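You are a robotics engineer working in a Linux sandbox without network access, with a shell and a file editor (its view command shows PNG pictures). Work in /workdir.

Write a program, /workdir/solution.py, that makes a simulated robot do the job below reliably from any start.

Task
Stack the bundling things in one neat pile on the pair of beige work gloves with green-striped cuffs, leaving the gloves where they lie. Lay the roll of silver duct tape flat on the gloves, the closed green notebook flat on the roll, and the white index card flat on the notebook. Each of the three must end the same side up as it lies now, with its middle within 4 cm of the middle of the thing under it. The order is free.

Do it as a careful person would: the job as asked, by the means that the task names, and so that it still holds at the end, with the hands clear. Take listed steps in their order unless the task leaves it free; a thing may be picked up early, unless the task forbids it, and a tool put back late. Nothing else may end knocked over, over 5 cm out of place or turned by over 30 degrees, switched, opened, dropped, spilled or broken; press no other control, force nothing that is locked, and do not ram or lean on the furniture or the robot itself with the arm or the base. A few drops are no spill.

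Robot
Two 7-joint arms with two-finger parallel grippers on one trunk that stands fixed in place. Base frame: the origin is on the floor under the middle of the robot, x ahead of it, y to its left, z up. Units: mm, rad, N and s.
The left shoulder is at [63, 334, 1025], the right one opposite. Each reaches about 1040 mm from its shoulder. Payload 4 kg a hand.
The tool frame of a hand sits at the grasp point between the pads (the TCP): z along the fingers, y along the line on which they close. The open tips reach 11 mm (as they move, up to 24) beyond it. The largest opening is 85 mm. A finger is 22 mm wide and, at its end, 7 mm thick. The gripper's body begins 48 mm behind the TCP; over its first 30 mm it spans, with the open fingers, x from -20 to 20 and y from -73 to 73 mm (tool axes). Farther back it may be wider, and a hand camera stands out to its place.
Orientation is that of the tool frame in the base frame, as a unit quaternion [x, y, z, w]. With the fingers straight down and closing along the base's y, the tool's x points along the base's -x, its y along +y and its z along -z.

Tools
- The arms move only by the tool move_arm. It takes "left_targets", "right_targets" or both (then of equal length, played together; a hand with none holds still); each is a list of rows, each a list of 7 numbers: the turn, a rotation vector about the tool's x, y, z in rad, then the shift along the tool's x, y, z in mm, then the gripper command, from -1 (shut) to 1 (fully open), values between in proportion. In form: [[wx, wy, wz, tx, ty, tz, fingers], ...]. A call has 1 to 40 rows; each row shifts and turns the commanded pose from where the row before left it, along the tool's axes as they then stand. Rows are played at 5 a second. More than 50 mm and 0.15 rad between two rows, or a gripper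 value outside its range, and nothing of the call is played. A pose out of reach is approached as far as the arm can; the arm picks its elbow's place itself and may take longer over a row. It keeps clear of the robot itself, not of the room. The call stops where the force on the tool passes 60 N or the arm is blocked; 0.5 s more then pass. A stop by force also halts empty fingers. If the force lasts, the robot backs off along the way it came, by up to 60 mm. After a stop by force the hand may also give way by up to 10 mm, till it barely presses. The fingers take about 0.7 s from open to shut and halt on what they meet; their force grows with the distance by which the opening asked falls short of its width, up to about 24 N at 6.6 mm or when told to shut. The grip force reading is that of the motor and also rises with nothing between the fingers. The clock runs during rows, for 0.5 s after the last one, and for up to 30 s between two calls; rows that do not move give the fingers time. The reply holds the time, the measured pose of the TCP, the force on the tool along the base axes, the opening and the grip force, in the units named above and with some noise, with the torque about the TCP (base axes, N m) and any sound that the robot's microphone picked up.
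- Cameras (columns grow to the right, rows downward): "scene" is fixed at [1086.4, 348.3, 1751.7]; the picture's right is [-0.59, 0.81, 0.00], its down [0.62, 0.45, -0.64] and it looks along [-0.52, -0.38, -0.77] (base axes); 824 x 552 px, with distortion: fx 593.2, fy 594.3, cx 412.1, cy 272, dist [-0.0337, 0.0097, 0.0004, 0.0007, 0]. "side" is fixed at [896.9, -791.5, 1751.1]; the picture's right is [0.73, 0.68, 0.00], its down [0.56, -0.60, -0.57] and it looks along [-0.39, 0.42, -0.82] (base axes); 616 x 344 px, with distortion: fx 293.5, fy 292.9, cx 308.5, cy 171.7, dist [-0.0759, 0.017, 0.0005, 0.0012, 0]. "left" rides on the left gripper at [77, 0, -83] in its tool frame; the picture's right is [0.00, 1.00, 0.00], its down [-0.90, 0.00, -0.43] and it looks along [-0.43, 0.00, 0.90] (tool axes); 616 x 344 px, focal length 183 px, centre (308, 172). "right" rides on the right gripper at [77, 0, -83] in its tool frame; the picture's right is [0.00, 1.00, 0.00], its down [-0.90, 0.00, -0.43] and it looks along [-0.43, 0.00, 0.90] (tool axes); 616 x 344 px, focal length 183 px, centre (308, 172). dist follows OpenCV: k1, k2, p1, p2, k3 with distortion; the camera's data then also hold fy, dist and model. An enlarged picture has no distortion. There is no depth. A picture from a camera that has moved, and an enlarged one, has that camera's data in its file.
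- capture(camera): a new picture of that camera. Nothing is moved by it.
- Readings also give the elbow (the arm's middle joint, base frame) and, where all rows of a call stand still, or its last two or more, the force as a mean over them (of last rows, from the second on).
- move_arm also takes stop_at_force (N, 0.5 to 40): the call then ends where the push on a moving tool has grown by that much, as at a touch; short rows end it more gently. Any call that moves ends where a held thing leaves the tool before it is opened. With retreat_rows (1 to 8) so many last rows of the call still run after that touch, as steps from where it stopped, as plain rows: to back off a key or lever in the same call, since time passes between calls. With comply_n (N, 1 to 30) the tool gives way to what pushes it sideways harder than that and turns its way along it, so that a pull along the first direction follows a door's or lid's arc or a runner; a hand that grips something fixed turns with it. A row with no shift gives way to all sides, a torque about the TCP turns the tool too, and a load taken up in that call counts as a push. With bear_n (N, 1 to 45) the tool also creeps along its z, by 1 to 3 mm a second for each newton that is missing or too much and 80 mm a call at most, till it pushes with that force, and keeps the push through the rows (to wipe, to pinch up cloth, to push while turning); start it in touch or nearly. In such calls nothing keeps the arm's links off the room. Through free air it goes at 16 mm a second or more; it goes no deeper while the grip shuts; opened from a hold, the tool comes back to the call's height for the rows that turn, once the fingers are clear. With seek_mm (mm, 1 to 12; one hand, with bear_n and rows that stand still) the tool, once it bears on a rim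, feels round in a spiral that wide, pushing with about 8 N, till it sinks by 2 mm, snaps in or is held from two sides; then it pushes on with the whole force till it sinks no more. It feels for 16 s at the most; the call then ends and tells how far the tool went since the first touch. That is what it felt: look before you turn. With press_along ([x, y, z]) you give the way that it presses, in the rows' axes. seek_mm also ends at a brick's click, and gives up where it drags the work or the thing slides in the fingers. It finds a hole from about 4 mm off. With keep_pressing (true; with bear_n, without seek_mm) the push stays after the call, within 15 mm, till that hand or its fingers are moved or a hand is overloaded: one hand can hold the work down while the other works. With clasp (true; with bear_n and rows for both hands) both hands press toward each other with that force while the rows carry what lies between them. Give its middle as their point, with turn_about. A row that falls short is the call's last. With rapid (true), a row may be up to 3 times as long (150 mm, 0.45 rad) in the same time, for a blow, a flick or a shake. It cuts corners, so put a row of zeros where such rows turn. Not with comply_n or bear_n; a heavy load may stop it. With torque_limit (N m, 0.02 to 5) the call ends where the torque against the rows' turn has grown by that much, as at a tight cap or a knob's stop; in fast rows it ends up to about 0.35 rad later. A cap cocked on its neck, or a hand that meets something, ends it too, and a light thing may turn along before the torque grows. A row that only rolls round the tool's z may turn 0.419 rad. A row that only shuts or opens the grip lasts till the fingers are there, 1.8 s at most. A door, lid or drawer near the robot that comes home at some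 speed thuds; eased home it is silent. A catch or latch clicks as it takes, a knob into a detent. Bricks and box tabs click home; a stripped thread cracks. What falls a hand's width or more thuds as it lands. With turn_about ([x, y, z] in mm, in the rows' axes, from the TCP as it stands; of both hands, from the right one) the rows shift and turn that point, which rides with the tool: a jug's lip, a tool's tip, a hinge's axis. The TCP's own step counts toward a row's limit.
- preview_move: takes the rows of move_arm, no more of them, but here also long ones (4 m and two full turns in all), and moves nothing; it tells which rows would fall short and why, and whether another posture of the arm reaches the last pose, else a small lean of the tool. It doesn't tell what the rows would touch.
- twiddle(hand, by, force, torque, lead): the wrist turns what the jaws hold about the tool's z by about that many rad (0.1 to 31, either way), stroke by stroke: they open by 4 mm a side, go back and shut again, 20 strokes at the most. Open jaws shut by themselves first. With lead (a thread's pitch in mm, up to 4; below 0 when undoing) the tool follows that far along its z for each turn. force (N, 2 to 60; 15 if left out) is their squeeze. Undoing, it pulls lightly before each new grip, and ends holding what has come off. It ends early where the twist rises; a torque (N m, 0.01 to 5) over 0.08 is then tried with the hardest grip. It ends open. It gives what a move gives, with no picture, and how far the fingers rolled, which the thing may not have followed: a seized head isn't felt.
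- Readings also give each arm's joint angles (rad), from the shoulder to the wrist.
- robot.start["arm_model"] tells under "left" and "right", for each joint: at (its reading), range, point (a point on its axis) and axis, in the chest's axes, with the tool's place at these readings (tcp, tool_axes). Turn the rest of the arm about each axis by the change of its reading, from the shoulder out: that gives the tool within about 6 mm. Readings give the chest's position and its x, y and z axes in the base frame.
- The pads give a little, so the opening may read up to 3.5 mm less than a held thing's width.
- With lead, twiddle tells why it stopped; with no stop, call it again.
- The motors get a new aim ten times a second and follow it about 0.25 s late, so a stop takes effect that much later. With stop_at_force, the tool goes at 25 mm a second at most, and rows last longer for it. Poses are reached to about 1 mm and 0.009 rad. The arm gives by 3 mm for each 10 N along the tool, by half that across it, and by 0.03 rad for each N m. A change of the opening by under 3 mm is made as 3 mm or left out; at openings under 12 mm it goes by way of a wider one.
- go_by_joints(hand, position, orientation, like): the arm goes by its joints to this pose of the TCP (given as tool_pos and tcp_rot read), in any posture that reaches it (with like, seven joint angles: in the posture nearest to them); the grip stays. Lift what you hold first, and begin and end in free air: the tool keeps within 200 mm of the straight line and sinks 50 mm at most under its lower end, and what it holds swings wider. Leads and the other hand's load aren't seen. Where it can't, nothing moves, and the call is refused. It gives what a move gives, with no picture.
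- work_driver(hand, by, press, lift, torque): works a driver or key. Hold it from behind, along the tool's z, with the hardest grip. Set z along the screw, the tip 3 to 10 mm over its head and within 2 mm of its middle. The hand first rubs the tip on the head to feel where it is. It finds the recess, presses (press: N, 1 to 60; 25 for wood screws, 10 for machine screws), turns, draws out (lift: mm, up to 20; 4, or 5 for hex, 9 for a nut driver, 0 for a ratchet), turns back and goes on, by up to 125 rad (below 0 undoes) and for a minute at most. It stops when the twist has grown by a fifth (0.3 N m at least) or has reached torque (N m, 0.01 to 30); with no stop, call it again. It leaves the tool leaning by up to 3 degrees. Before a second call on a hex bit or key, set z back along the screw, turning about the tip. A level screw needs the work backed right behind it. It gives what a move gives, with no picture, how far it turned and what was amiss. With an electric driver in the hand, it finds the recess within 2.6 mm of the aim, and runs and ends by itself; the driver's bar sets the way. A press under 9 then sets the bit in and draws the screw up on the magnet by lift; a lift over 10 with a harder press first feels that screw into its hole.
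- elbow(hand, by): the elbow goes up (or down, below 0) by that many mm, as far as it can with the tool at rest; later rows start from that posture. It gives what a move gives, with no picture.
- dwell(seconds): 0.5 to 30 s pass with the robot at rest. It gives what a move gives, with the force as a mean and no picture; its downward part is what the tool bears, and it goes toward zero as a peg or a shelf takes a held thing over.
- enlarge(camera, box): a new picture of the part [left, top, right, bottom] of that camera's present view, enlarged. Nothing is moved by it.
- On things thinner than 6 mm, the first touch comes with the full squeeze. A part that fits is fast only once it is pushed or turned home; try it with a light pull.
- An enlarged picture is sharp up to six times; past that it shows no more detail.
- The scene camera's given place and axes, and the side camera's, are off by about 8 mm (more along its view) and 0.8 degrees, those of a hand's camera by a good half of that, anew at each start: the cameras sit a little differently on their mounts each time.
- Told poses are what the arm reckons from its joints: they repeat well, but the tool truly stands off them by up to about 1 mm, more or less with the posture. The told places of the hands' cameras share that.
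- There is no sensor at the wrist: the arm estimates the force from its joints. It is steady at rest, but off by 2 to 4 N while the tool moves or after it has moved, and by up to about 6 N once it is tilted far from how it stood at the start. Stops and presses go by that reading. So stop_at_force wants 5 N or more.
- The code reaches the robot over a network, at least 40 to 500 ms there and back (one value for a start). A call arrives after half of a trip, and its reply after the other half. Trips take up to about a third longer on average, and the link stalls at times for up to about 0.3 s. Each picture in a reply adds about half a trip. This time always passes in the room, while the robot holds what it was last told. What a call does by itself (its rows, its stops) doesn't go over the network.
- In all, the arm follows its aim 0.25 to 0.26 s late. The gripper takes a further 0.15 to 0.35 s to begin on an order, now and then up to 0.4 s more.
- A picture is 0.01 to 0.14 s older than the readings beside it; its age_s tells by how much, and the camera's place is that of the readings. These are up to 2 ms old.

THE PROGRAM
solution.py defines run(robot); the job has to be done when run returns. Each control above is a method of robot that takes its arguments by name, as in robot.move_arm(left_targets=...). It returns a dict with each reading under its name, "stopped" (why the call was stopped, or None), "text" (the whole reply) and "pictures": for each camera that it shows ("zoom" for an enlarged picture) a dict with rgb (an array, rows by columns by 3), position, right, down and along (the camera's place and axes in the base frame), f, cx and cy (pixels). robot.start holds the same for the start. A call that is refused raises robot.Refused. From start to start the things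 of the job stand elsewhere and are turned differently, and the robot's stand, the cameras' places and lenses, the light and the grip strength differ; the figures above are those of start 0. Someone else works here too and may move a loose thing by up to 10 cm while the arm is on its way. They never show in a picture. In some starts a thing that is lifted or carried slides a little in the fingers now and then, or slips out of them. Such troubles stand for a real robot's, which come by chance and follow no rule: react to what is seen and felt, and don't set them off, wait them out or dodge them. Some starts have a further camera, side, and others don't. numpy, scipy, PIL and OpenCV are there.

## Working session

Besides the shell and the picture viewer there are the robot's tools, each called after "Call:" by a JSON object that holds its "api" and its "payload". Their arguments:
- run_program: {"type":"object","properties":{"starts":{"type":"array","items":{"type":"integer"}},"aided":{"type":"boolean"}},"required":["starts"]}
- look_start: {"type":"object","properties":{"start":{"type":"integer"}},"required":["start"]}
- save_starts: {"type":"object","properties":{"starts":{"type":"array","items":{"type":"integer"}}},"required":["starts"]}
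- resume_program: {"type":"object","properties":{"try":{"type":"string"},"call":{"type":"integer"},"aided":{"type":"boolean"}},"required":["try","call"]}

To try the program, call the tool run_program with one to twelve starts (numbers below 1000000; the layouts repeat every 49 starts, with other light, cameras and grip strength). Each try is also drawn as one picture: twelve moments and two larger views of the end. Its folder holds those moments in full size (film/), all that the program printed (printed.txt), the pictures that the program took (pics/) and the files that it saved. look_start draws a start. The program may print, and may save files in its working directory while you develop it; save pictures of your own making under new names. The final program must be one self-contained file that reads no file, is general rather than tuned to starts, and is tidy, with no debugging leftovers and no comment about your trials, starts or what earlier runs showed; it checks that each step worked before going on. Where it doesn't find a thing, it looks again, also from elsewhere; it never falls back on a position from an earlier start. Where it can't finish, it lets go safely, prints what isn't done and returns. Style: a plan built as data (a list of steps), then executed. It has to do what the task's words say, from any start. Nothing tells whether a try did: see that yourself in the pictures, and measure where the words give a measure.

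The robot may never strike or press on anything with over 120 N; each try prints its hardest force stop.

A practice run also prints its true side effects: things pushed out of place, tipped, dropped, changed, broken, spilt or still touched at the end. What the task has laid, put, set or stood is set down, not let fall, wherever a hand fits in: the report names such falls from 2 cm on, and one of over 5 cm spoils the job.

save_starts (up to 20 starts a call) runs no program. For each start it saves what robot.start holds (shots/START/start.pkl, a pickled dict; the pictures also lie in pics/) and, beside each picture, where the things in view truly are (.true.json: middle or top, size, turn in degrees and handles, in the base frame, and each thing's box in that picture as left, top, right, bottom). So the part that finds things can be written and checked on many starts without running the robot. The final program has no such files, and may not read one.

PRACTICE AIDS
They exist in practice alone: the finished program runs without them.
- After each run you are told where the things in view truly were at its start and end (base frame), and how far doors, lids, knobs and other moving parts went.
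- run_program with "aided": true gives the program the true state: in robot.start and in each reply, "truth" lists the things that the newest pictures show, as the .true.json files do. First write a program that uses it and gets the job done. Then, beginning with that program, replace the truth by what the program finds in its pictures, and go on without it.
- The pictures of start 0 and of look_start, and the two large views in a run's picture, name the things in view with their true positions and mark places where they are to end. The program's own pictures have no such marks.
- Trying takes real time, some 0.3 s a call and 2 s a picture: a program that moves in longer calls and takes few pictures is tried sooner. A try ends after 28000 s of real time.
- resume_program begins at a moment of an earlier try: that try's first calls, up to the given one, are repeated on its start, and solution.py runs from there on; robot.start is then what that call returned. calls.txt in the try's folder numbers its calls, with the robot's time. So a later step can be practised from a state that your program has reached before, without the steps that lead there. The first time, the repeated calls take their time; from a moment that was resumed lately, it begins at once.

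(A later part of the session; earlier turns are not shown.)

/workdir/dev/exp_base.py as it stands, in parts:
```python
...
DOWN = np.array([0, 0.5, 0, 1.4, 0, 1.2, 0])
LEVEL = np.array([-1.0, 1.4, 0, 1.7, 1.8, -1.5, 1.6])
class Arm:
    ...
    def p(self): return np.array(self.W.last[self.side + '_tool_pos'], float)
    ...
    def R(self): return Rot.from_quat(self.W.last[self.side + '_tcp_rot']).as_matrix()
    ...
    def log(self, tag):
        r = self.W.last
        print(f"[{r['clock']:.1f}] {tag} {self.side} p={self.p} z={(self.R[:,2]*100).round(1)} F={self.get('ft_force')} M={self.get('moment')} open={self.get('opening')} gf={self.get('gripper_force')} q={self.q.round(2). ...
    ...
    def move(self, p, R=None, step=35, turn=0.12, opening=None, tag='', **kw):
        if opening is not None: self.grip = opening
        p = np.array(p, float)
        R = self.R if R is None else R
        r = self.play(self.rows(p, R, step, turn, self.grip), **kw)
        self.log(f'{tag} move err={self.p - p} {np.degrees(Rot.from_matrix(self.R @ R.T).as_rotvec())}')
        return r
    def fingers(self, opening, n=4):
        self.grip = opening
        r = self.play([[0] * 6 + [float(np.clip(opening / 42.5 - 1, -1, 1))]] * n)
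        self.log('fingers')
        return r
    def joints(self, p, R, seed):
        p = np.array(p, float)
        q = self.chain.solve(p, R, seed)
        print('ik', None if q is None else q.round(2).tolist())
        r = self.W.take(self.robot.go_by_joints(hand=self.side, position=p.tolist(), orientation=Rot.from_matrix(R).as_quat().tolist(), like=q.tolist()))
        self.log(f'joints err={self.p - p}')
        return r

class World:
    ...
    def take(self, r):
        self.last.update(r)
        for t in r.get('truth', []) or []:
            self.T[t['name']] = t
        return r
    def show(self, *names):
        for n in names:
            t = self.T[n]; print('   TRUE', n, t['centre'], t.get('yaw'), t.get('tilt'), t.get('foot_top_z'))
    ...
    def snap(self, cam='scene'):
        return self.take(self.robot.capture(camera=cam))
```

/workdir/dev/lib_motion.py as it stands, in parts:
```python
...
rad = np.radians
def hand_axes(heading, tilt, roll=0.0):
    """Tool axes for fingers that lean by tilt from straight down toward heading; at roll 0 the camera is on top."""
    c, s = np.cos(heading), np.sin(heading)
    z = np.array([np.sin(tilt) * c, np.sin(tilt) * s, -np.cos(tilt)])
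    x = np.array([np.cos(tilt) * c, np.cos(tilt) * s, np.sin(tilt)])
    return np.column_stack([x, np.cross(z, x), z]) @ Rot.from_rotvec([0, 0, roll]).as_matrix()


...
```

Call:
{"api": "run_program", "payload": {"starts": [0], "aided": true}}

```text
start 0: the program ran to its end; ended at 65 s after 36 calls; force stops 0; side effects: none; picture: runs/003_start0/film.png
truly, at the start (base frame, mm): duct tape middle [861.0, -438.0, 744.0], turned -102.0 degrees; work gloves middle [734.0, -116.0, 733.0], turned 3.0 degrees; notebook middle [606.0, -400.0, 726.0], turned 54.0 degrees; bundle card middle [539.0, 359.0, 721.0], turned 169.0 degrees
truly, at the end (base frame, mm): duct tape middle [798.0, -468.0, 744.0], turned -99.0 degrees; work gloves middle [735.0, -117.0, 733.0], turned 3.0 degrees; notebook middle [610.0, -473.0, 726.0], turned 53.0 degrees; bundle card middle [569.0, 368.0, 721.0], turned 118.0 degrees; ball of twine middle [890.0, -630.0, 755.0], turned -90.0 degrees; red carton top front flap middle [894.0, 400.0, 920.0], turned to -52.1 degrees (shut 90.0, open 0.0); red carton middle [932.0, 402.0, 808.0], turned -87.0 degrees; small carton middle [968.0, -386.0, 789.0], turned -78.0 degrees; small carton tape length middle [966.0, -386.0, 738.0], turned to -90.1 degrees (shut 0.0, open 165.0); marker pen middle [810.0, -790.0, 729.0], turned -102.0 degrees; small carton top front flap middle [993.0, -381.0, 875.0], turned to 48.0 degrees (shut 90.0, open 0.0); small carton bottom front flap middle [1001.0, -379.0, 725.0], turned to 89.9 degrees (shut 90.0, open 0.0); green-marked carton middle [983.0, 210.0, 822.0], turned -94.0 degrees
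truly, parts that move: red carton top front flap turns from 90 (shut) to 0 (open) degrees: -52.1 at the start, -52.1 to -52.1 on the way, -52.1 at the end; small carton top front flap turns from 90 (shut) to 0 (open) degrees: 48 at the start, 48 to 48 on the way, 48 at the end; small carton tape length turns from 0 (shut) to 165 (open) degrees: -90.1 at the start, -90.1 to -90.1 on the way, -90.1 at the end; small carton bottom front flap turns from 90 (shut) to 0 (open) degrees: 89.9 at the start, 89.9 to 89.9 on the way, 89.9 at the end; small carton far side panel turns from 0 (shut) to 88 (open) degrees: 0 at the start, 0 to 0 on the way, 0 at the end; small carton top left flap turns from 90 (shut) to 0 (open) degrees: -12 at the start, -12 to -12 on the way, -12 at the end; small carton side panel turns from 0 (shut) to 88 (open) degrees: -0 at the start, -0 to -0 on the way, -0 at the end; small carton bottom left flap turns from 90 (shut) to 0 (open) degrees: 90.1 at the start, 90.1 to 90.1 on the way, 90.1 at the end
100. ] F=[0.7, 1.3, 9.0] M=[0.18, -0.15, -0.06] open=75.6 gf=3.8 q=[-0.16, 0.94, 0.2, 1.4, -0.22, 0.82, 0.44] stop=None
   TRUE notebook [610.0, -473.0, 726.0] 53.0 0 [720.0, 733.0]
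[48.6]  move err=[36.6 -0.2  3.1] [-0.2 -0.4 52.7] right p=[ 606.9 -479.1  750.3] z=[   0.8   -0.1 -100. ] F=[0.1, 0.7, 1.1] M=[-0.01, 0.18, 0.16] open=67.3 gf=0.4 q=[-0.14, 0.93, 0.23, 1.41, -0.26, 0.82, 0.33] stop=stopped in row 4 (right hand): the held thing left the tool; the commanded pose is now the measured one
   TRUE notebook [610.0, -473.0, 726.0] 53.0 0 [720.0, 733.0]
[50.0]  move err=[-0.1  0.2 -1.2] [-0.  -0.1 -0. ] right p=[ 606.8 -478.9  849.1] z=[   1.    -0.1 -100. ] F=[0.3, 0.3, -3.1] M=[0.02, 0.12, -0.08] open=70.0 gf=0.0 q=[-0.13, 0.78, 0.25, 1.35, -0.21, 1.02, 0.3] stop=None
   TRUE notebook [610.0, -473.0, 726.0] 53.0 0 [720.0, 733.0]
[53.1]  move err=[-0.2 -0.5 -0.5] [-0.1 -0.1  0.1] left p=[538.8 358.5 849.5] z=[   0.1   -0.2 -100. ] F=[-0.1, -0.1, 1.0] M=[0.01, -0.08, -0.02] open=50.5 gf=0.0 q=[0.19, 0.64, 0.4, 1.69, -0.3, 0.88, -1.05] stop=None
[54.4]  move err=[0.1 1.  0.7] [-0.1  0.2 -0.1] left p=[539.1 360.  755.7] z=[  -0.4   -0.1 -100. ] F=[-0.7, -0.7, -0.3] M=[0.09, -0.19, 0.1] open=50.5 gf=0.1 q=[0.14, 0.8, 0.32, 1.74, -0.38, 0.66, -0.98] stop=None
[55.9]  move err=[ 0.   0.2 18.1] [ 0.   0.2 -0.1] left p=[539.  359.2 743.1] z=[  -0.3    0.  -100. ] F=[-0.4, -0.4, 1.0] M=[0.11, -0.06, 0.06] open=50.5 gf=0.4 q=[0.14, 0.83, 0.31, 1.75, -0.39, 0.63, -0.98] stop=stopped in row 1 (left hand): the force on the tool changed by as much as was asked; the commanded pose now lies on the row's line, as far along as the tool got
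[60.1]  move err=[-0.1 -1.1 -0.1] [ 0.1 -0.1  0.3] left p=[718.9 358.1 743. ] z=[   0.2    0.1 -100. ] F=[-4.1, -0.1, 8.7] M=[-0.09, -0.12, 0.14] open=50.8 gf=2.0 q=[0.09, 1.15, 0.36, 0.93, -0.37, 1.11, -1.15] stop=None
   TRUE bundle card [689.0, 359.0, 721.0] 170.0 0 [720.0, 722.0]
[63.9]  move err=[ 2.8  1.3 -0.2] [-0.4 -0.6 -0.2] left p=[571.7 359.4 742.8] z=[   1.1   -0.6 -100. ] F=[2.6, -1.7, 7.5] M=[0.15, 0.1, 0.05] open=50.8 gf=1.3 q=[-0.02, 0.85, 0.08, 1.63, -0.11, 0.65, -0.19] stop=None
   TRUE bundle card [569.0, 367.0, 721.0] 118.0 0 [720.0, 722.0]
[65.3]  move err=[-2.8 -0.1 -5. ] [0.3 0.4 0.1] left p=[568.9 359.3 837.8] z=[   0.4   -0.1 -100. ] F=[0.3, -0.9, 0.3] M=[0.09, 0.04, -0.02] open=50.2 gf=0.0 q=[0.0, 0.69, 0.1, 1.58, -0.09, 0.87, -0.22] stop=None
   TRUE bundle card [569.0, 368.0, 721.0] 118.0 0 [720.0, 722.0]
```

```bash
cd /workdir; ls runs/003_start0 runs/003_start0/*/; cut -c1-330 runs/003_start0/printed.txt; cat runs/003_start0/calls.txt | cut -c1-200 | head -20
```

```text
runs/003_start0:
calls.txt
film
film.png
pics
printed.txt
solution.py

runs/003_start0/film/:
00_0s.png
01_15s.png
02_22s.png
03_28s.png
04_32s.png
05_38s.png
06_44s.png
07_49s.png
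08_50s.png
09_60s.png
10_64s.png
11_65s.png

runs/003_start0/pics/:
000_left.json
000_left.png
000_right.json
000_right.png
000_scene.json
000_scene.png
000_side.json
000_side.png
005_right.json
005_right.png
006_left.json
006_left.png
011_scene.json
011_scene.png
014_scene.json
014_scene.png
016_scene.json
016_scene.png
018_scene.json
018_scene.png
021_scene.json
021_scene.png
027_scene.json
027_scene.png
029_scene.json
029_scene.png
031_scene.json
031_scene.png
037_scene.json
037_scene.png
039_scene.json
039_scene.png
041_scene.json
041_scene.png
<class 'list'> [{'name': 'duct tape', 'centre': [861.0, -438.0, 744.0], 'size': [115.0, 115.0, 48.0], 'yaw': -102.0, 'tilt': 0, 'foot_top_z': [720.0, 768.0]}, {'name': 'work gloves', 'centre': [734.0, -116.0, 733.0], 'size': [270.0, 161.0, 26.0], 'yaw': 3.0, 'tilt': 0, 'foot_top_z': [720.0, 746.0]}, {'name': 'notebook', 'centre'
ik [-0.4, 0.1, 0.0, 2.01, -0.28, 0.64, 0.59]
[8.1] joints err=[-0.1 -0.2  0. ] right p=[ 479.9 -450.2 1000. ] z=[ 42.2   0.2 -90.7] F=[-0.9, 1.4, -1.7] M=[-0.23, -0.32, -0.11] open=85.1 gf=0.2 q=[-0.41, 0.11, -0.01, 2.01, -0.28, 0.64, 0.58] stop=None
clock: 8.1
left_tool_pos: [459.8, 14.0, 970.7]
left_tcp_rot: [0.0, 1.0, 0.0, 0.0]
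left_ft_force: [-0.4, -1.1, -0.8]
left_moment: [0.24, -0.1, 0.02]
left_opening: 85.1
left_gripper_force: 0.1
left_joint angles: [0.656, 0.534, -0.016, 1.384, 0.009, 1.223, 2.468]
left_elbow: [233.0, 204.1, 1386.9]
right_tool_pos: [479.9, -450.2, 1000.0]
right_tcp_rot: [0.976, -0.001, 0.216, -0.001]
right_ft_force: [-0.9, 1.4, -1.7]
right_moment: [-0.23, -0.32, -0.11]
right_opening: 85.1
right_gripper_force: 0.2
right_joint angles: [-0.408, 0.106, -0.01, 2.007, -0.276, 0.642, 0.583]
right_elbow: [99.0, -353.2, 1443.1]
chest position: [-0.0, -0.1, 1024.7]
chest axes: [[1.0, 0.0, 0.0], [0.0, 1.0, 0.0], [0.0, 0.0, 1.0]] ['stopped', 'text', 'clock', 'left_tool_pos', 'left_tcp_rot', 'left_ft_force', 'left_moment', 'left_opening', 'left_gripper_force', 'left_joint angles', 'left_elbow', 'right_tool_pos', 'right_tcp_rot', 'right_ft_force', 'right_moment', 'right_opening', 'right_grippe
ik [-0.24, 0.07, 0.0, 2.05, -0.18, 0.6, 0.37]
[14.9] joints err=[0.2 0.1 0.2] left p=[ 480.2  400.1 1000.2] z=[ 42.2  -0.  -90.7] F=[1.4, -1.3, 2.3] M=[0.22, 0.35, 0.1] open=85.1 gf=0.0 q=[-0.15, 0.07, 0.1, 2.05, -0.2, 0.61, 0.39] stop=None
taken ['stopped', 'text', 'taken', 'truth', 'pictures']
[18.0]  move err=[ 0.7  0.6 -0.1] [-0.4  0.2  0. ] right p=[ 819.4 -389.4  839.4] z=[ 46.6  -0.5 -88.5] F=[1.2, 1.4, 0.5] M=[-0.17, 0.28, -0.11] open=50.5 gf=0.0 q=[-0.06, 0.96, 0.08, 1.13, -0.18, 0.58, 0.22] stop=None
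clock: 18.0
left_tool_pos: [480.2, 400.0, 1000.2]
left_tcp_rot: [0.976, -0.001, 0.216, 0.0]
left_ft_force: [1.2, -0.3, 2.4]
left_moment: [-0.08, 0.27, 0.06]
left_opening: 85.1
left_gripper_force: 0.1
left_joint angles: [-0.145, 0.068, 0.103, 2.051, -0.194, 0.609, 0.386]
left_elbow: [88.1, 340.0, 1445.1]
right_tool_pos: [819.4, -389.4, 839.4]
right_tcp_rot: [0.971, 0.001, 0.24, 0.003]
right_ft_force: [1.2, 1.4, 0.5]
right_moment: [-0.17, 0.28, -0.11]
right_opening: 50.5
right_gripper_force: 0.0
right_joint angles: [-0.059, 0.956, 0.079, 1.129, -0.182, 0.579, 0.218]
right_elbow: [403.0, -356.1, 1267.0]
right joints allow a turn about the tool's z of: [3.84, -3.491]
chest position: [-0.0, -0.1, 1024.7]
chest axes: [[1.0, 0.0, 0.0], [0.0, 1.0, 0.0], [0.0, 0.0, 1.0]] ['stopped', 'text', 'clock', 'left_tool_pos', 'left_tcp_rot', 'left_ft_force', 'left_moment', 'left_opening', 'left_gripper_force', 'left_joint angles', 'left_elbow', 'right_tool_pos', 'right_tcp_rot', 'right_ft_force', 'right_moment', 'right_opening', 'right_grippe
[22.3]  move err=[-0.1  0.3 -0.5] [ 0.  -0.2 -0.1] right p=[ 860.9 -389.7  759.5] z=[ 47.3  -0.  -88.1] F=[-1.4, 2.6, 0.1] M=[-0.26, -0.11, -0.08] open=50.2 gf=0.0 q=[-0.07, 1.16, 0.07, 0.94, -0.19, 0.55, 0.22] stop=None
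[24.9] fingers right p=[ 861.  -389.5  760. ] z=[ 47.3  -0.  -88.1] F=[-1.6, 2.5, 0.2] M=[-0.23, -0.13, -0.04] open=0.0 gf=19.2 q=[-0.07, 1.16, 0.07, 0.94, -0.19, 0.55, 0.22] stop=None
   TRUE duct tape [798.0, -468.0, 744.0] -99.0 0 [720.0, 768.0]
[26.6]  move err=[-0.2 -0.1  0. ] [ 0.1 -0.2 -0.1] right p=[ 860.8 -390.1  820. ] z=[ 47.3   0.1 -88.1] F=[-0.4, 1.6, -1.6] M=[-0.19, -0.13, -0.15] open=0.0 gf=19.3 q=[-0.05, 1.08, 0.1, 0.92, -0.21, 0.66, 0.21] stop=None
[28.3] dwell right p=[ 861.  -390.2  820.1] z=[ 47.3   0.1 -88.1] F=[-0.4, 1.5, -1.4] M=[-0.15, -0.15, -0.1] open=0.0 gf=19.6 q=[-0.06, 1.08, 0.1, 0.92, -0.21, 0.66, 0.22] stop=None
   TRUE duct tape [798.0, -468.0, 744.0] -99.0 0 [720.0, 768.0]
[31.8]  move err=[-1.2 -1.5  1.4] [-0.2  0.1 -0.2] right p=[732.8 -69.5 821.4] z=[ 46.8  -0.4 -88.4] F=[1.1, 2.3, -1.4] M=[-0.12, 0.13, -0.2] open=0.0 gf=19.9 q=[0.65, 0.94, 0.38, 1.29, -0.17, 0.51, -0.36] stop=None
   TRUE duct tape [798.0, -468.0, 744.0] -99.0 0 [720.0, 768.0]
[34.7]  move err=[0.3 1.2 2.4] [ 0.  -0.   0.5] right p=[734.3 -66.8 772.4] z=[ 47.    0.4 -88.3] F=[0.4, 2.2, 1.5] M=[-0.4, -0.09, -0.14] open=0.0 gf=13.7 q=[0.64, 1.02, 0.36, 1.3, -0.18, 0.42, -0.35] stop=None
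   TRUE duct tape [798.0, -468.0, 744.0] -99.0 0 [720.0, 768.0]
[36.9] fingers right p=[733.8 -67.2 770.7] z=[ 47.1   0.4 -88.2] F=[0.1, 3.2, 0.3] M=[-0.19, 0.02, -0.14] open=44.9 gf=0.3 q=[0.64, 1.02, 0.36, 1.31, -0.18, 0.41, -0.35] stop=None
[38.2]  move err=[-0.1 -0.6 -0.5] [ 0.5  0.2 -0. ] right p=[691.4 -67.8 849.7] z=[ 46.6   0.7 -88.5] F=[-0.3, 2.4, -1.8] M=[-0.27, -0.04, -0.16] open=44.9 gf=0.0 q=[0.71, 0.83, 0.4, 1.44, -0.16, 0.48, -0.38] stop=None
   TRUE duct tape [798.0, -468.0, 744.0] -99.0 0 [720.0, 768.0]
   TRUE work gloves [735.0, -117.0, 733.0] 3.0 0 [720.0, 746.0]
[41.2]  move err=[-0.5  0.3  1.5] [-0.5 -0.1 -0.1] right p=[ 605.5 -399.7  901.5] z=[   0.2   -0.8 -100. ] F=[-0.1, 2.2, -0.1] M=[-0.32, 0.06, -0.15] open=70.0 gf=0.1 q=[0.02, 0.69, 0.26, 1.35, -0.17, 1.12, 0.26] stop=None
[42.6]  move err=[-0.3  0.4  0.7] [ 0.1  0.3 -0.1] right p=[ 605.7 -399.6  765.7] z=[  -0.6    0.2 -100. ] F=[0.9, 0.9, -1.1] M=[-0.13, 0.14, 0.04] open=70.0 gf=0.0 q=[-0.0, 0.89, 0.22, 1.46, -0.24, 0.83, 0.31] stop=None
[44.3]  move err=[ 0.2  0.3 14. ] [ 0.  -0.2 -0.1] right p=[ 606.2 -399.7  749. ] z=[   0.4   -0.  -100. ] F=[-0.1, -0.2, -0.3] M=[0.01, 0.2, 0.05] open=70.0 gf=0.2 q=[-0.01, 0.91, 0.22, 1.47, -0.24, 0.78, 0.31] stop=stopped in row 1 (right hand): the force on the tool changed by as much as was asked; the commanded pose now lies
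[47.1]  move err=[ 4.1  0.8 -1.8] [ 0.1 -0.6  0.1] right p=[ 610.3 -478.9  747.2] z=[   1.     0.2 -100. ] F=[0.7, 1.3, 9.0] M=[0.18, -0.15, -0.06] open=75.6 gf=3.8 q=[-0.16, 0.94, 0.2, 1.4, -0.22, 0.82, 0.44] stop=None
   TRUE notebook [610.0, -473.0, 726.0] 53.0 0 [720.0, 733.0]
[48.6]  move err=[36.6 -0.2  3.1] [-0.2 -0.4 52.7] right p=[ 606.9 -479.1  750.3] z=[   0.8   -0.1 -100. ] F=[0.1, 0.7, 1.1] M=[-0.01, 0.18, 0.16] open=67.3 gf=0.4 q=[-0.14, 0.93, 0.23, 1.41, -0.26, 0.82, 0.33] stop=stopped in row 4 (right hand): the held thing left the tool; the commanded pose is now the measured one
   TRUE notebook [610.0, -473.0, 726.0] 53.0 0 [720.0, 733.0]
[50.0]  move err=[-0.1  0.2 -1.2] [-0.  -0.1 -0. ] right p=[ 606.8 -478.9  849.1] z=[   1.    -0.1 -100. ] F=[0.3, 0.3, -3.1] M=[0.02, 0.12, -0.08] open=70.0 gf=0.0 q=[-0.13, 0.78, 0.25, 1.35, -0.21, 1.02, 0.3] stop=None
   TRUE notebook [610.0, -473.0, 726.0] 53.0 0 [720.0, 733.0]
[53.1]  move err=[-0.2 -0.5 -0.5] [-0.1 -0.1  0.1] left p=[538.8 358.5 849.5] z=[   0.1   -0.2 -100. ] F=[-0.1, -0.1, 1.0] M=[0.01, -0.08, -0.02] open=50.5 gf=0.0 q=[0.19, 0.64, 0.4, 1.69, -0.3, 0.88, -1.05] stop=None
[54.4]  move err=[0.1 1.  0.7] [-0.1  0.2 -0.1] left p=[539.1 360.  755.7] z=[  -0.4   -0.1 -100. ] F=[-0.7, -0.7, -0.3] M=[0.09, -0.19, 0.1] open=50.5 gf=0.1 q=[0.14, 0.8, 0.32, 1.74, -0.38, 0.66, -0.98] stop=None
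[55.9]  move err=[ 0.   0.2 18.1] [ 0.   0.2 -0.1] left p=[539.  359.2 743.1] z=[  -0.3    0.  -100. ] F=[-0.4, -0.4, 1.0] M=[0.11, -0.06, 0.06] open=50.5 gf=0.4 q=[0.14, 0.83, 0.31, 1.75, -0.39, 0.63, -0.98] stop=stopped in row 1 (left hand): the force on the tool changed by as much as was asked; the commanded pose now lies on 
[60.1]  move err=[-0.1 -1.1 -0.1] [ 0.1 -0.1  0.3] left p=[718.9 358.1 743. ] z=[   0.2    0.1 -100. ] F=[-4.1, -0.1, 8.7] M=[-0.09, -0.12, 0.14] open=50.8 gf=2.0 q=[0.09, 1.15, 0.36, 0.93, -0.37, 1.11, -1.15] stop=None
   TRUE bundle card [689.0, 359.0, 721.0] 170.0 0 [720.0, 722.0]
[63.9]  move err=[ 2.8  1.3 -0.2] [-0.4 -0.6 -0.2] left p=[571.7 359.4 742.8] z=[   1.1   -0.6 -100. ] F=[2.6, -1.7, 7.5] M=[0.15, 0.1, 0.05] open=50.8 gf=1.3 q=[-0.02, 0.85, 0.08, 1.63, -0.11, 0.65, -0.19] stop=None
   TRUE bundle card [569.0, 367.0, 721.0] 118.0 0 [720.0, 722.0]
[65.3]  move err=[-2.8 -0.1 -5. ] [0.3 0.4 0.1] left p=[568.9 359.3 837.8] z=[   0.4   -0.1 -100. ] F=[0.3, -0.9, 0.3] M=[0.09, 0.04, -0.02] open=50.2 gf=0.0 q=[0.0, 0.69, 0.1, 1.58, -0.09, 0.87, -0.22] stop=None
   TRUE bundle card [569.0, 368.0, 721.0] 118.0 0 [720.0, 722.0]
1 8.1 s go_by_joints
2 14.9 s go_by_joints
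3 15.0 s capture
4 15.2 s capture
5 18.0 s move_arm
6 22.3 s move_arm
7 24.9 s move_arm
8 25.0 s capture
9 26.6 s move_arm
10 28.3 s dwell
11 28.4 s capture
12 31.8 s move_arm
13 31.9 s capture
14 34.7 s move_arm
15 34.8 s capture
16 36.9 s move_arm
17 38.2 s move_arm
18 38.4 s capture
19 41.2 s move_arm
20 42.6 s move_arm
```

View /workdir/runs/003_start0/film.png

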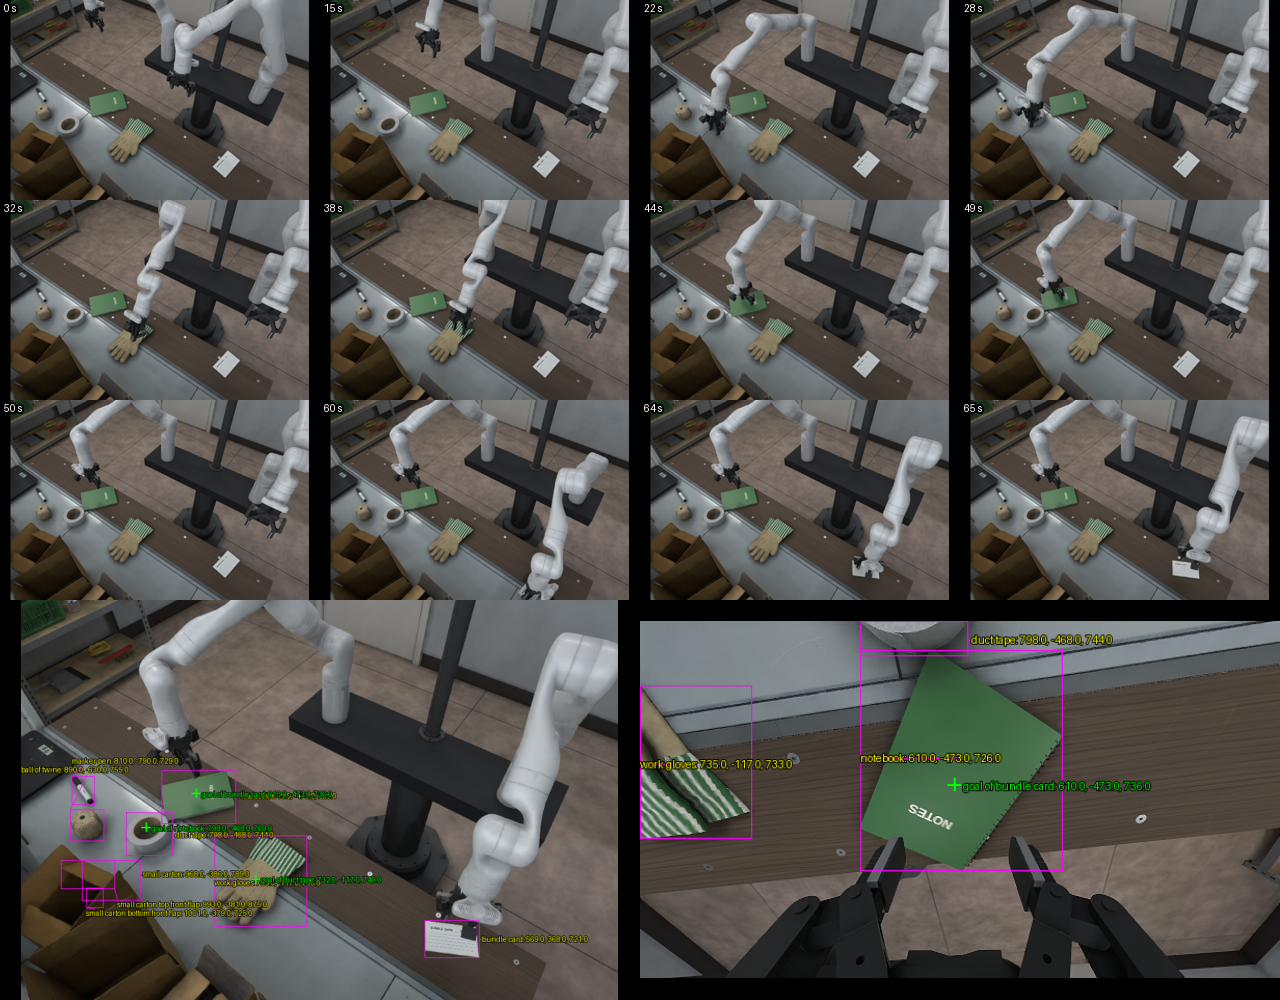

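```bash
cd /workdir; python3 -c "
import cv2,numpy as np
a=[cv2.resize(cv2.imread('runs/003_start0/pics/'+n),None,fx=1.5,fy=1.5) for n in ['005_right.png','006_left.png']]
cv2.imwrite('dev/o.png',np.hstack(a))"; cat runs/003_start0/pics/005_right.json
```

```text
{"position": [514.4, -451.2, 1108.8], "right": [-0.0039, -1.0, -0.0023], "down": [-0.9999, 0.0039, 0.0115], "along": [-0.0115, 0.0024, -1.0], "f": 182.6, "cx": 308.0, "cy": 172.0, "age_s": 0.046}
```

View /workdir/dev/o.png

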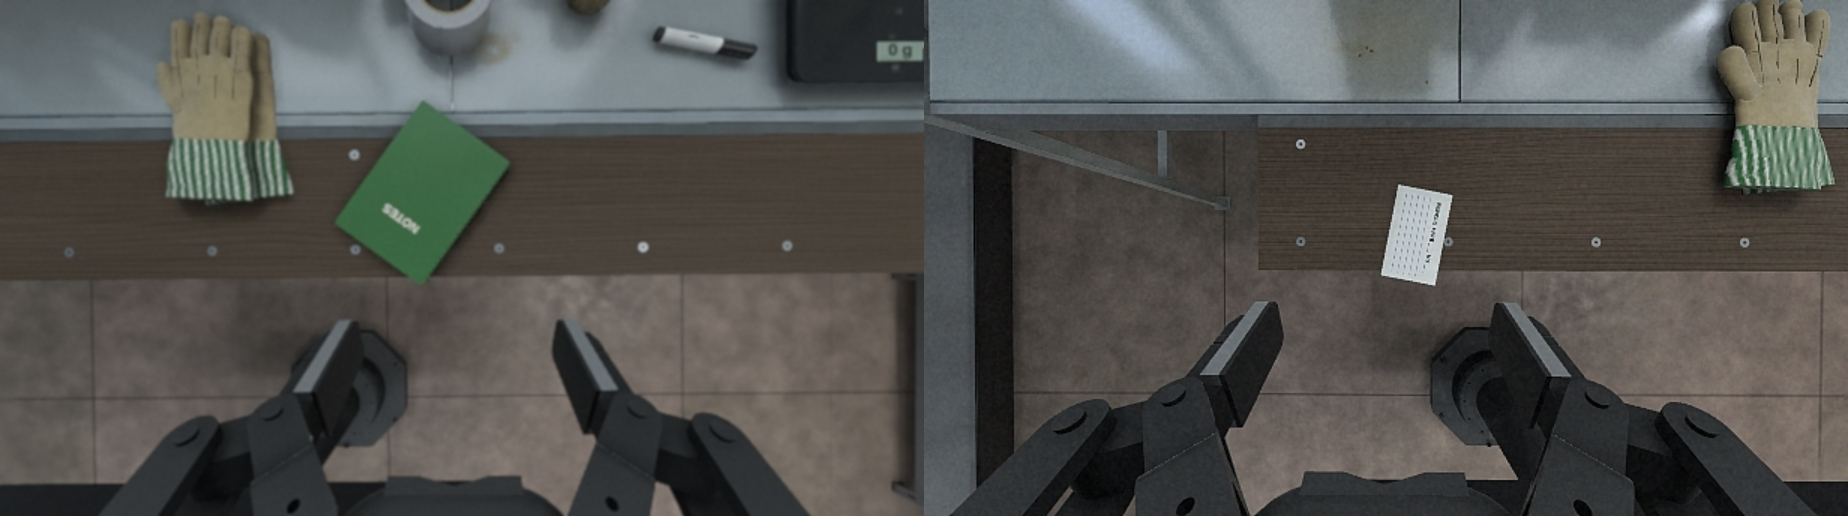

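```bash
cd /workdir; cat > dev/e2.py <<'E'

def wrap(a, period): return (a + period / 2) % period - period / 2

def drag(W, arm, name, long_off, top, goal, gyaw, opening, force, step):
    for it in range(5):
        W.snap(arm.side); W.snap(); W.show(name)
        c = W.c(name); yaw = W.T[name]['yaw'] + long_off
        dyaw = wrap(gyaw - yaw, 180)
        if abs(c[0] - goal[0]) < 3 and abs(c[1] - goal[1]) < 30 and abs(dyaw) < 6: return
        u = np.array([np.cos(rad(yaw)), np.sin(rad(yaw))])
        h0 = wrap(yaw - 90 + dyaw / 2, 180) - dyaw / 2 if name == 'bundle card' else -dyaw / 2
        A0, A1 = hand_axes(rad(h0), 0), hand_axes(rad(h0 + dyaw), 0)
        arm.move([c[0], c[1], top + 45], A0, opening=opening)
        arm.move([c[0], c[1], top + 10], A0, stop_at_force=6)
        arm.move([goal[0], goal[1], arm.p[2]], A1, step=step, turn=0.08, bear_n=force)
        arm.move(arm.p + [0, 0, 100])

def run(robot):
    W = World(robot); R, L = W.R, W.L
    R.joints([480, -450, 1000], hand_axes(0, rad(25)), DOWN)
    L.joints([480, 400, 1000], hand_axes(0, rad(25)), DOWN)
    A = hand_axes(rad(0), rad(28))
    off = np.array([0, 48, 0])
    for k in range(2):
        W.snap(); W.show('duct tape')
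        tape, gl = W.c('duct tape'), W.c('work gloves')
        g = np.array([*tape[:2], 768 - 8]) + off
        R.move(g - A[:, 2] * 70, A, opening=50)
    W.snap('right')
    R.move(g, A, stop_at_force=10)
    R.fingers(0, 3)
    W.snap('right'); W.show('duct tape')
    R.move(g + [0, 0, 50], A, step=15)
    W.take(robot.dwell(seconds=1)); R.log('dwell')
    W.snap('right'); W.show('duct tape')
    h = np.array([*gl[:2], g[2] + 50]) + off
    R.move(h, A, step=25)
    W.snap('right'); W.show('duct tape')
    R.move(h - [0, 0, 40], A, stop_at_force=6)
    W.snap(); W.show('duct tape')
    R.fingers(45)
    R.move(R.p - A[:, 2] * 90, A)
    W.snap('right'); W.show('duct tape', 'work gloves')
    E = 490
    drag(W, R, 'notebook', 90, 733, (E + 42, -480), 40, 40, 12, 10)
    drag(W, L, 'bundle card', 0, 722, (E + 22, 380), -40, 40, 10, 10)
    # level grip
    A = hand_axes(rad(40), rad(90), rad(-90)); hd = A[:, 2]
    W.snap(); c = W.c('notebook')
    g = np.array([c[0], c[1], 727]) - hd * (73 + 24)
    R.joints(g - hd * 70 + [0, 0, 130], A, LEVEL)
    W.snap('right'); W.snap()
    R.move(g - hd * 70, A, opening=45)
    W.snap('right')
    R.move(g + hd * 20, A, stop_at_force=6)
    print('tip corner x', R.p[0] + hd[0] * 22 + 11 * abs(hd[1]))
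    W.snap('right'); W.snap(); W.show('notebook')
    R.move(R.p - hd * 5, A)
    R.fingers(0, 3)
    W.snap('right'); W.show('notebook')
    R.move(R.p + [0, 0, 30], A, step=10)
    W.take(robot.dwell(seconds=1)); R.log('dwell')
    W.snap('right'); W.snap(); W.show('notebook')
    R.move([R.p[0], R.p[1], 830], A, step=15)
    W.snap('right'); W.snap(); W.show('notebook', 'duct tape')
    d = W.c('duct tape') - W.c('notebook'); d[2] = 0
    R.move(R.p + d, A, step=20)
    W.snap('right'); W.snap(); W.show('notebook', 'duct tape')
    R.move(R.p - [0, 0, 40], A, stop_at_force=5)
    W.snap('right'); W.snap(); W.show('notebook', 'duct tape')
    R.fingers(32)
    W.snap('right'); W.show('notebook')
    R.move(R.p - hd * 55, A, step=15)
    R.move(R.p + [0, 0, 80], A)
    W.snap('right'); W.snap(); W.show('notebook', 'duct tape', 'work gloves')
    R.move([400, -500, 900], A)
    # card
    A = hand_axes(rad(-40), rad(90), rad(90)); hd = A[:, 2]
    W.snap(); c = W.c('bundle card')
    g = np.array([c[0], c[1], 721]) - hd * (45 + 24)
    L.joints(g - hd * 60 + [0, 0, 130], A, LEVEL)
    W.snap('left')
    L.move(g - hd * 50, A, opening=35)
    L.move(g + hd * 15, A, stop_at_force=6)
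    print('tip corner x', L.p[0] + hd[0] * 23 + 11 * abs(hd[1]))
    L.move(L.p - hd * 4, A)
    W.snap('left'); W.show('bundle card')
    L.fingers(0, 3)
    W.snap('left'); W.show('bundle card')
    L.move([L.p[0], L.p[1], 835], A, step=15)
    W.snap('left'); W.snap(); W.show('bundle card')
    off = W.c('bundle card') - L.p
    nb = W.c('notebook'); top = W.T['notebook']['foot_top_z'][1]
    hh = wrap(W.T['notebook']['yaw'] + 50, 180) - 50
    A = hand_axes(rad(hh), rad(90), rad(90)); hd = A[:, 2]
    g = np.array([nb[0], nb[1], 835]) - hd * (77.5 + 4 + 24)
    L.move(g, A, step=20)
    W.snap('left'); W.snap(); W.show('bundle card', 'notebook')
    L.move([g[0], g[1], top + 3], A, step=8)
    W.snap('left'); W.snap(); W.show('bundle card', 'notebook')
    L.fingers(25)
    W.snap('left'); W.show('bundle card', 'notebook')
    L.move(L.p - hd * 35, A, step=10)
    L.fingers(0)
    L.move([g[0], g[1], top + 4], A, step=5)
    W.snap('left'); W.snap(); W.show('bundle card', 'notebook')
    L.move(L.p - hd * 40, A, step=10)
    L.move(L.p + [0, 0, 100], A)
    W.snap('left'); W.snap(); W.show('bundle card', 'notebook')
E
cat dev/lib_motion.py dev/exp_base.py dev/e2.py > solution.py
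```

```text
(no output)
```

Call:
{"api": "run_program", "payload": {"starts": [0], "aided": true}}

```text
start 0: the program ran to its end; ended at 179 s after 132 calls; force stops 0; side effects: bundle card is still touched; log book is still touched; picture: runs/004_start0/film.png
truly, at the start (base frame, mm): duct tape middle [861.0, -438.0, 744.0], turned -102.0 degrees; work gloves middle [734.0, -116.0, 733.0], turned 3.0 degrees; notebook middle [606.0, -400.0, 726.0], turned 54.0 degrees; bundle card middle [539.0, 359.0, 721.0], turned 169.0 degrees
truly, at the end (base frame, mm): duct tape middle [868.0, -440.0, 744.0], turned -100.0 degrees; work gloves middle [734.0, -117.0, 733.0], turned 3.0 degrees; notebook middle [817.0, -459.0, 823.0], turned 102.0 degrees; bundle card middle [794.0, -316.0, 954.0], turned 117.0 degrees; ball of twine middle [890.0, -630.0, 755.0], turned -90.0 degrees; plain carton top front flap middle [1000.0, -114.0, 945.0], turned to 2.0 degrees (shut 90.0, open 0.0); small carton top front flap middle [996.0, -379.0, 875.0], turned to 48.0 degrees (shut 90.0, open 0.0); small carton middle [972.0, -384.0, 789.0], turned -79.0 degrees; small carton top left flap middle [1054.0, -290.0, 889.0], turned to -12.0 degrees (shut 90.0, open 0.0); small carton tape length middle [970.0, -384.0, 738.0], turned to -90.1 degrees (shut 0.0, open 165.0); marker pen middle [810.0, -790.0, 729.0], turned -102.0 degrees; plain carton middle [999.0, -114.0, 817.0], turned -106.0 degrees; plain carton top right flap middle [1082.0, -214.0, 948.0], turned to 1.1 degrees (shut 90.0, open 0.0); small carton bottom front flap middle [1005.0, -377.0, 725.0], turned to 89.9 degrees (shut 90.0, open 0.0); small carton far side panel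 middle [1055.0, -297.0, 789.0], turned to 0.0 degrees (shut 0.0, open 88.0); plain carton side panel middle [1081.0, -215.0, 817.0], turned to -0.0 degrees (shut 0.0, open 88.0)
truly, parts that move: red carton top front flap turns from 90 (shut) to 0 (open) degrees: -52.1 at the start, -52.1 to -52.1 on the way, -52.1 at the end; small carton tape length turns from 0 (shut) to 165 (open) degrees: -90.1 at the start, -90.1 to -90.1 on the way, -90.1 at the end; small carton top front flap turns from 90 (shut) to 0 (open) degrees: 48 at the start, 48 to 48 on the way, 48 at the end; small carton bottom front flap turns from 90 (shut) to 0 (open) degrees: 89.9 at the start, 89.9 to 89.9 on the way, 89.9 at the end; small carton far side panel turns from 0 (shut) to 88 (open) degrees: 0 at the start, 0 to 0 on the way, 0 at the end; small carton top left flap turns from 90 (shut) to 0 (open) degrees: -12 at the start, -12 to -12 on the way, -12 at the end; small carton bottom left flap turns from 90 (shut) to 0 (open) degrees: 90.1 at the start, 90 to 90.1 on the way, 90 at the end; small carton side panel turns from 0 (shut) to 88 (open) degrees: -0 at the start, -0 to -0 on the way, -0 at the end
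0.21] open=2.3 gf=18.3 q=[-1.18, 1.3, -0.15, 2.07, 1.8, -1.37, 1.76] stop=None
   TRUE bundle card [514.0, 378.0, 834.0] 141.0 0 [833.0, 836.0]
[166.1]  move err=[-25.1  56.    3.6] [-0.   0.3  3.1] left p=[ 767.  -303.8  838.6] z=[ 26.1 -96.5  -0.1] F=[-0.4, -0.9, -1.4] M=[-0.3, 0.22, -0.21] open=2.3 gf=18.6 q=[0.48, 1.8, -0.39, 0.09, 1.68, -0.84, 0.41] stop=None
   TRUE bundle card [784.0, -368.0, 839.0] 106.0 1 [837.0, 841.0]
   TRUE notebook [816.0, -460.0, 824.0] 103.0 25 [763.0, 885.0]
[167.2]  move err=[-25.3  53.7 -46.5] [-0.   0.3  3.1] left p=[ 766.8 -306.1  841.5] z=[ 26.1 -96.5  -0.1] F=[-0.3, -1.6, -0.3] M=[-0.26, 0.24, -0.26] open=2.3 gf=17.9 q=[0.48, 1.8, -0.38, 0.07, 1.68, -0.84, 0.39] stop=None
   TRUE bundle card [784.0, -370.0, 842.0] 106.0 1 [840.0, 844.0]
   TRUE notebook [816.0, -460.0, 824.0] 102.0 25 [764.0, 884.0]
[169.5] fingers left p=[ 767.  -305.8  841.7] z=[ 26.1 -96.5  -0.1] F=[-0.2, -1.4, -0.7] M=[-0.21, 0.19, -0.29] open=24.8 gf=0.1 q=[0.48, 1.8, -0.38, 0.07, 1.68, -0.84, 0.39] stop=None
   TRUE bundle card [784.0, -369.0, 831.0] 104.0 23 [811.0, 851.0]
   TRUE notebook [816.0, -460.0, 824.0] 102.0 25 [764.0, 884.0]
[171.1]  move err=[-0.4 -0.7  0.4] [-0.1 -0.1  0.1] left p=[ 759.3 -272.3  842.1] z=[ 20.9 -97.8   0.2] F=[-0.9, -0.9, -1.2] M=[-0.13, 0.19, -0.24] open=24.8 gf=0.0 q=[0.39, 1.71, -0.4, 0.32, 1.65, -0.92, 0.55] stop=None
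[173.1] fingers left p=[ 759.6 -271.9  842.2] z=[ 20.9 -97.8   0.2] F=[-1.3, -1.2, -1.2] M=[-0.05, 0.16, -0.18] open=2.3 gf=18.3 q=[0.39, 1.71, -0.4, 0.32, 1.65, -0.92, 0.55] stop=None
[175.0]  move err=[-26.9  67.3 -36. ] [-0.  -0.   0.3] left p=[ 765.2 -292.5  853. ] z=[ 21.4 -97.7   0. ] F=[-0.5, -1.4, -0.8] M=[-0.1, 0.25, -0.31] open=2.3 gf=18.6 q=[0.46, 1.79, -0.34, 0.05, 1.7, -0.91, 0.35] stop=None
   TRUE bundle card [803.0, -355.0, 854.0] 117.0 1 [851.0, 857.0]
   TRUE notebook [816.0, -460.0, 824.0] 102.0 24 [764.0, 883.0]
[177.0]  move err=[-0.4  0.4  0.1] [-0.2 -0.1  0.1] left p=[ 756.5 -253.   853.1] z=[ 21.  -97.8   0.3] F=[-0.1, -1.1, -1.8] M=[-0.25, 0.14, -0.28] open=2.3 gf=18.0 q=[0.33, 1.63, -0.41, 0.49, 1.61, -0.92, 0.65] stop=None
[178.3]  move err=[ 0.3 -0.4  0.3] [ 0.2  0.2 -0.3] left p=[ 756.8 -253.4  953.4] z=[ 20.3 -97.9  -0.5] F=[-1.4, -1.6, -1.2] M=[-0.13, 0.15, -0.12] open=2.3 gf=18.1 q=[0.31, 1.42, -0.39, 0.64, 1.61, -0.89, 0.59] stop=None
   TRUE bundle card [794.0, -316.0, 954.0] 117.0 1 [951.0, 956.0]
   TRUE notebook [817.0, -459.0, 823.0] 102.0 24 [764.0, 883.0]
```

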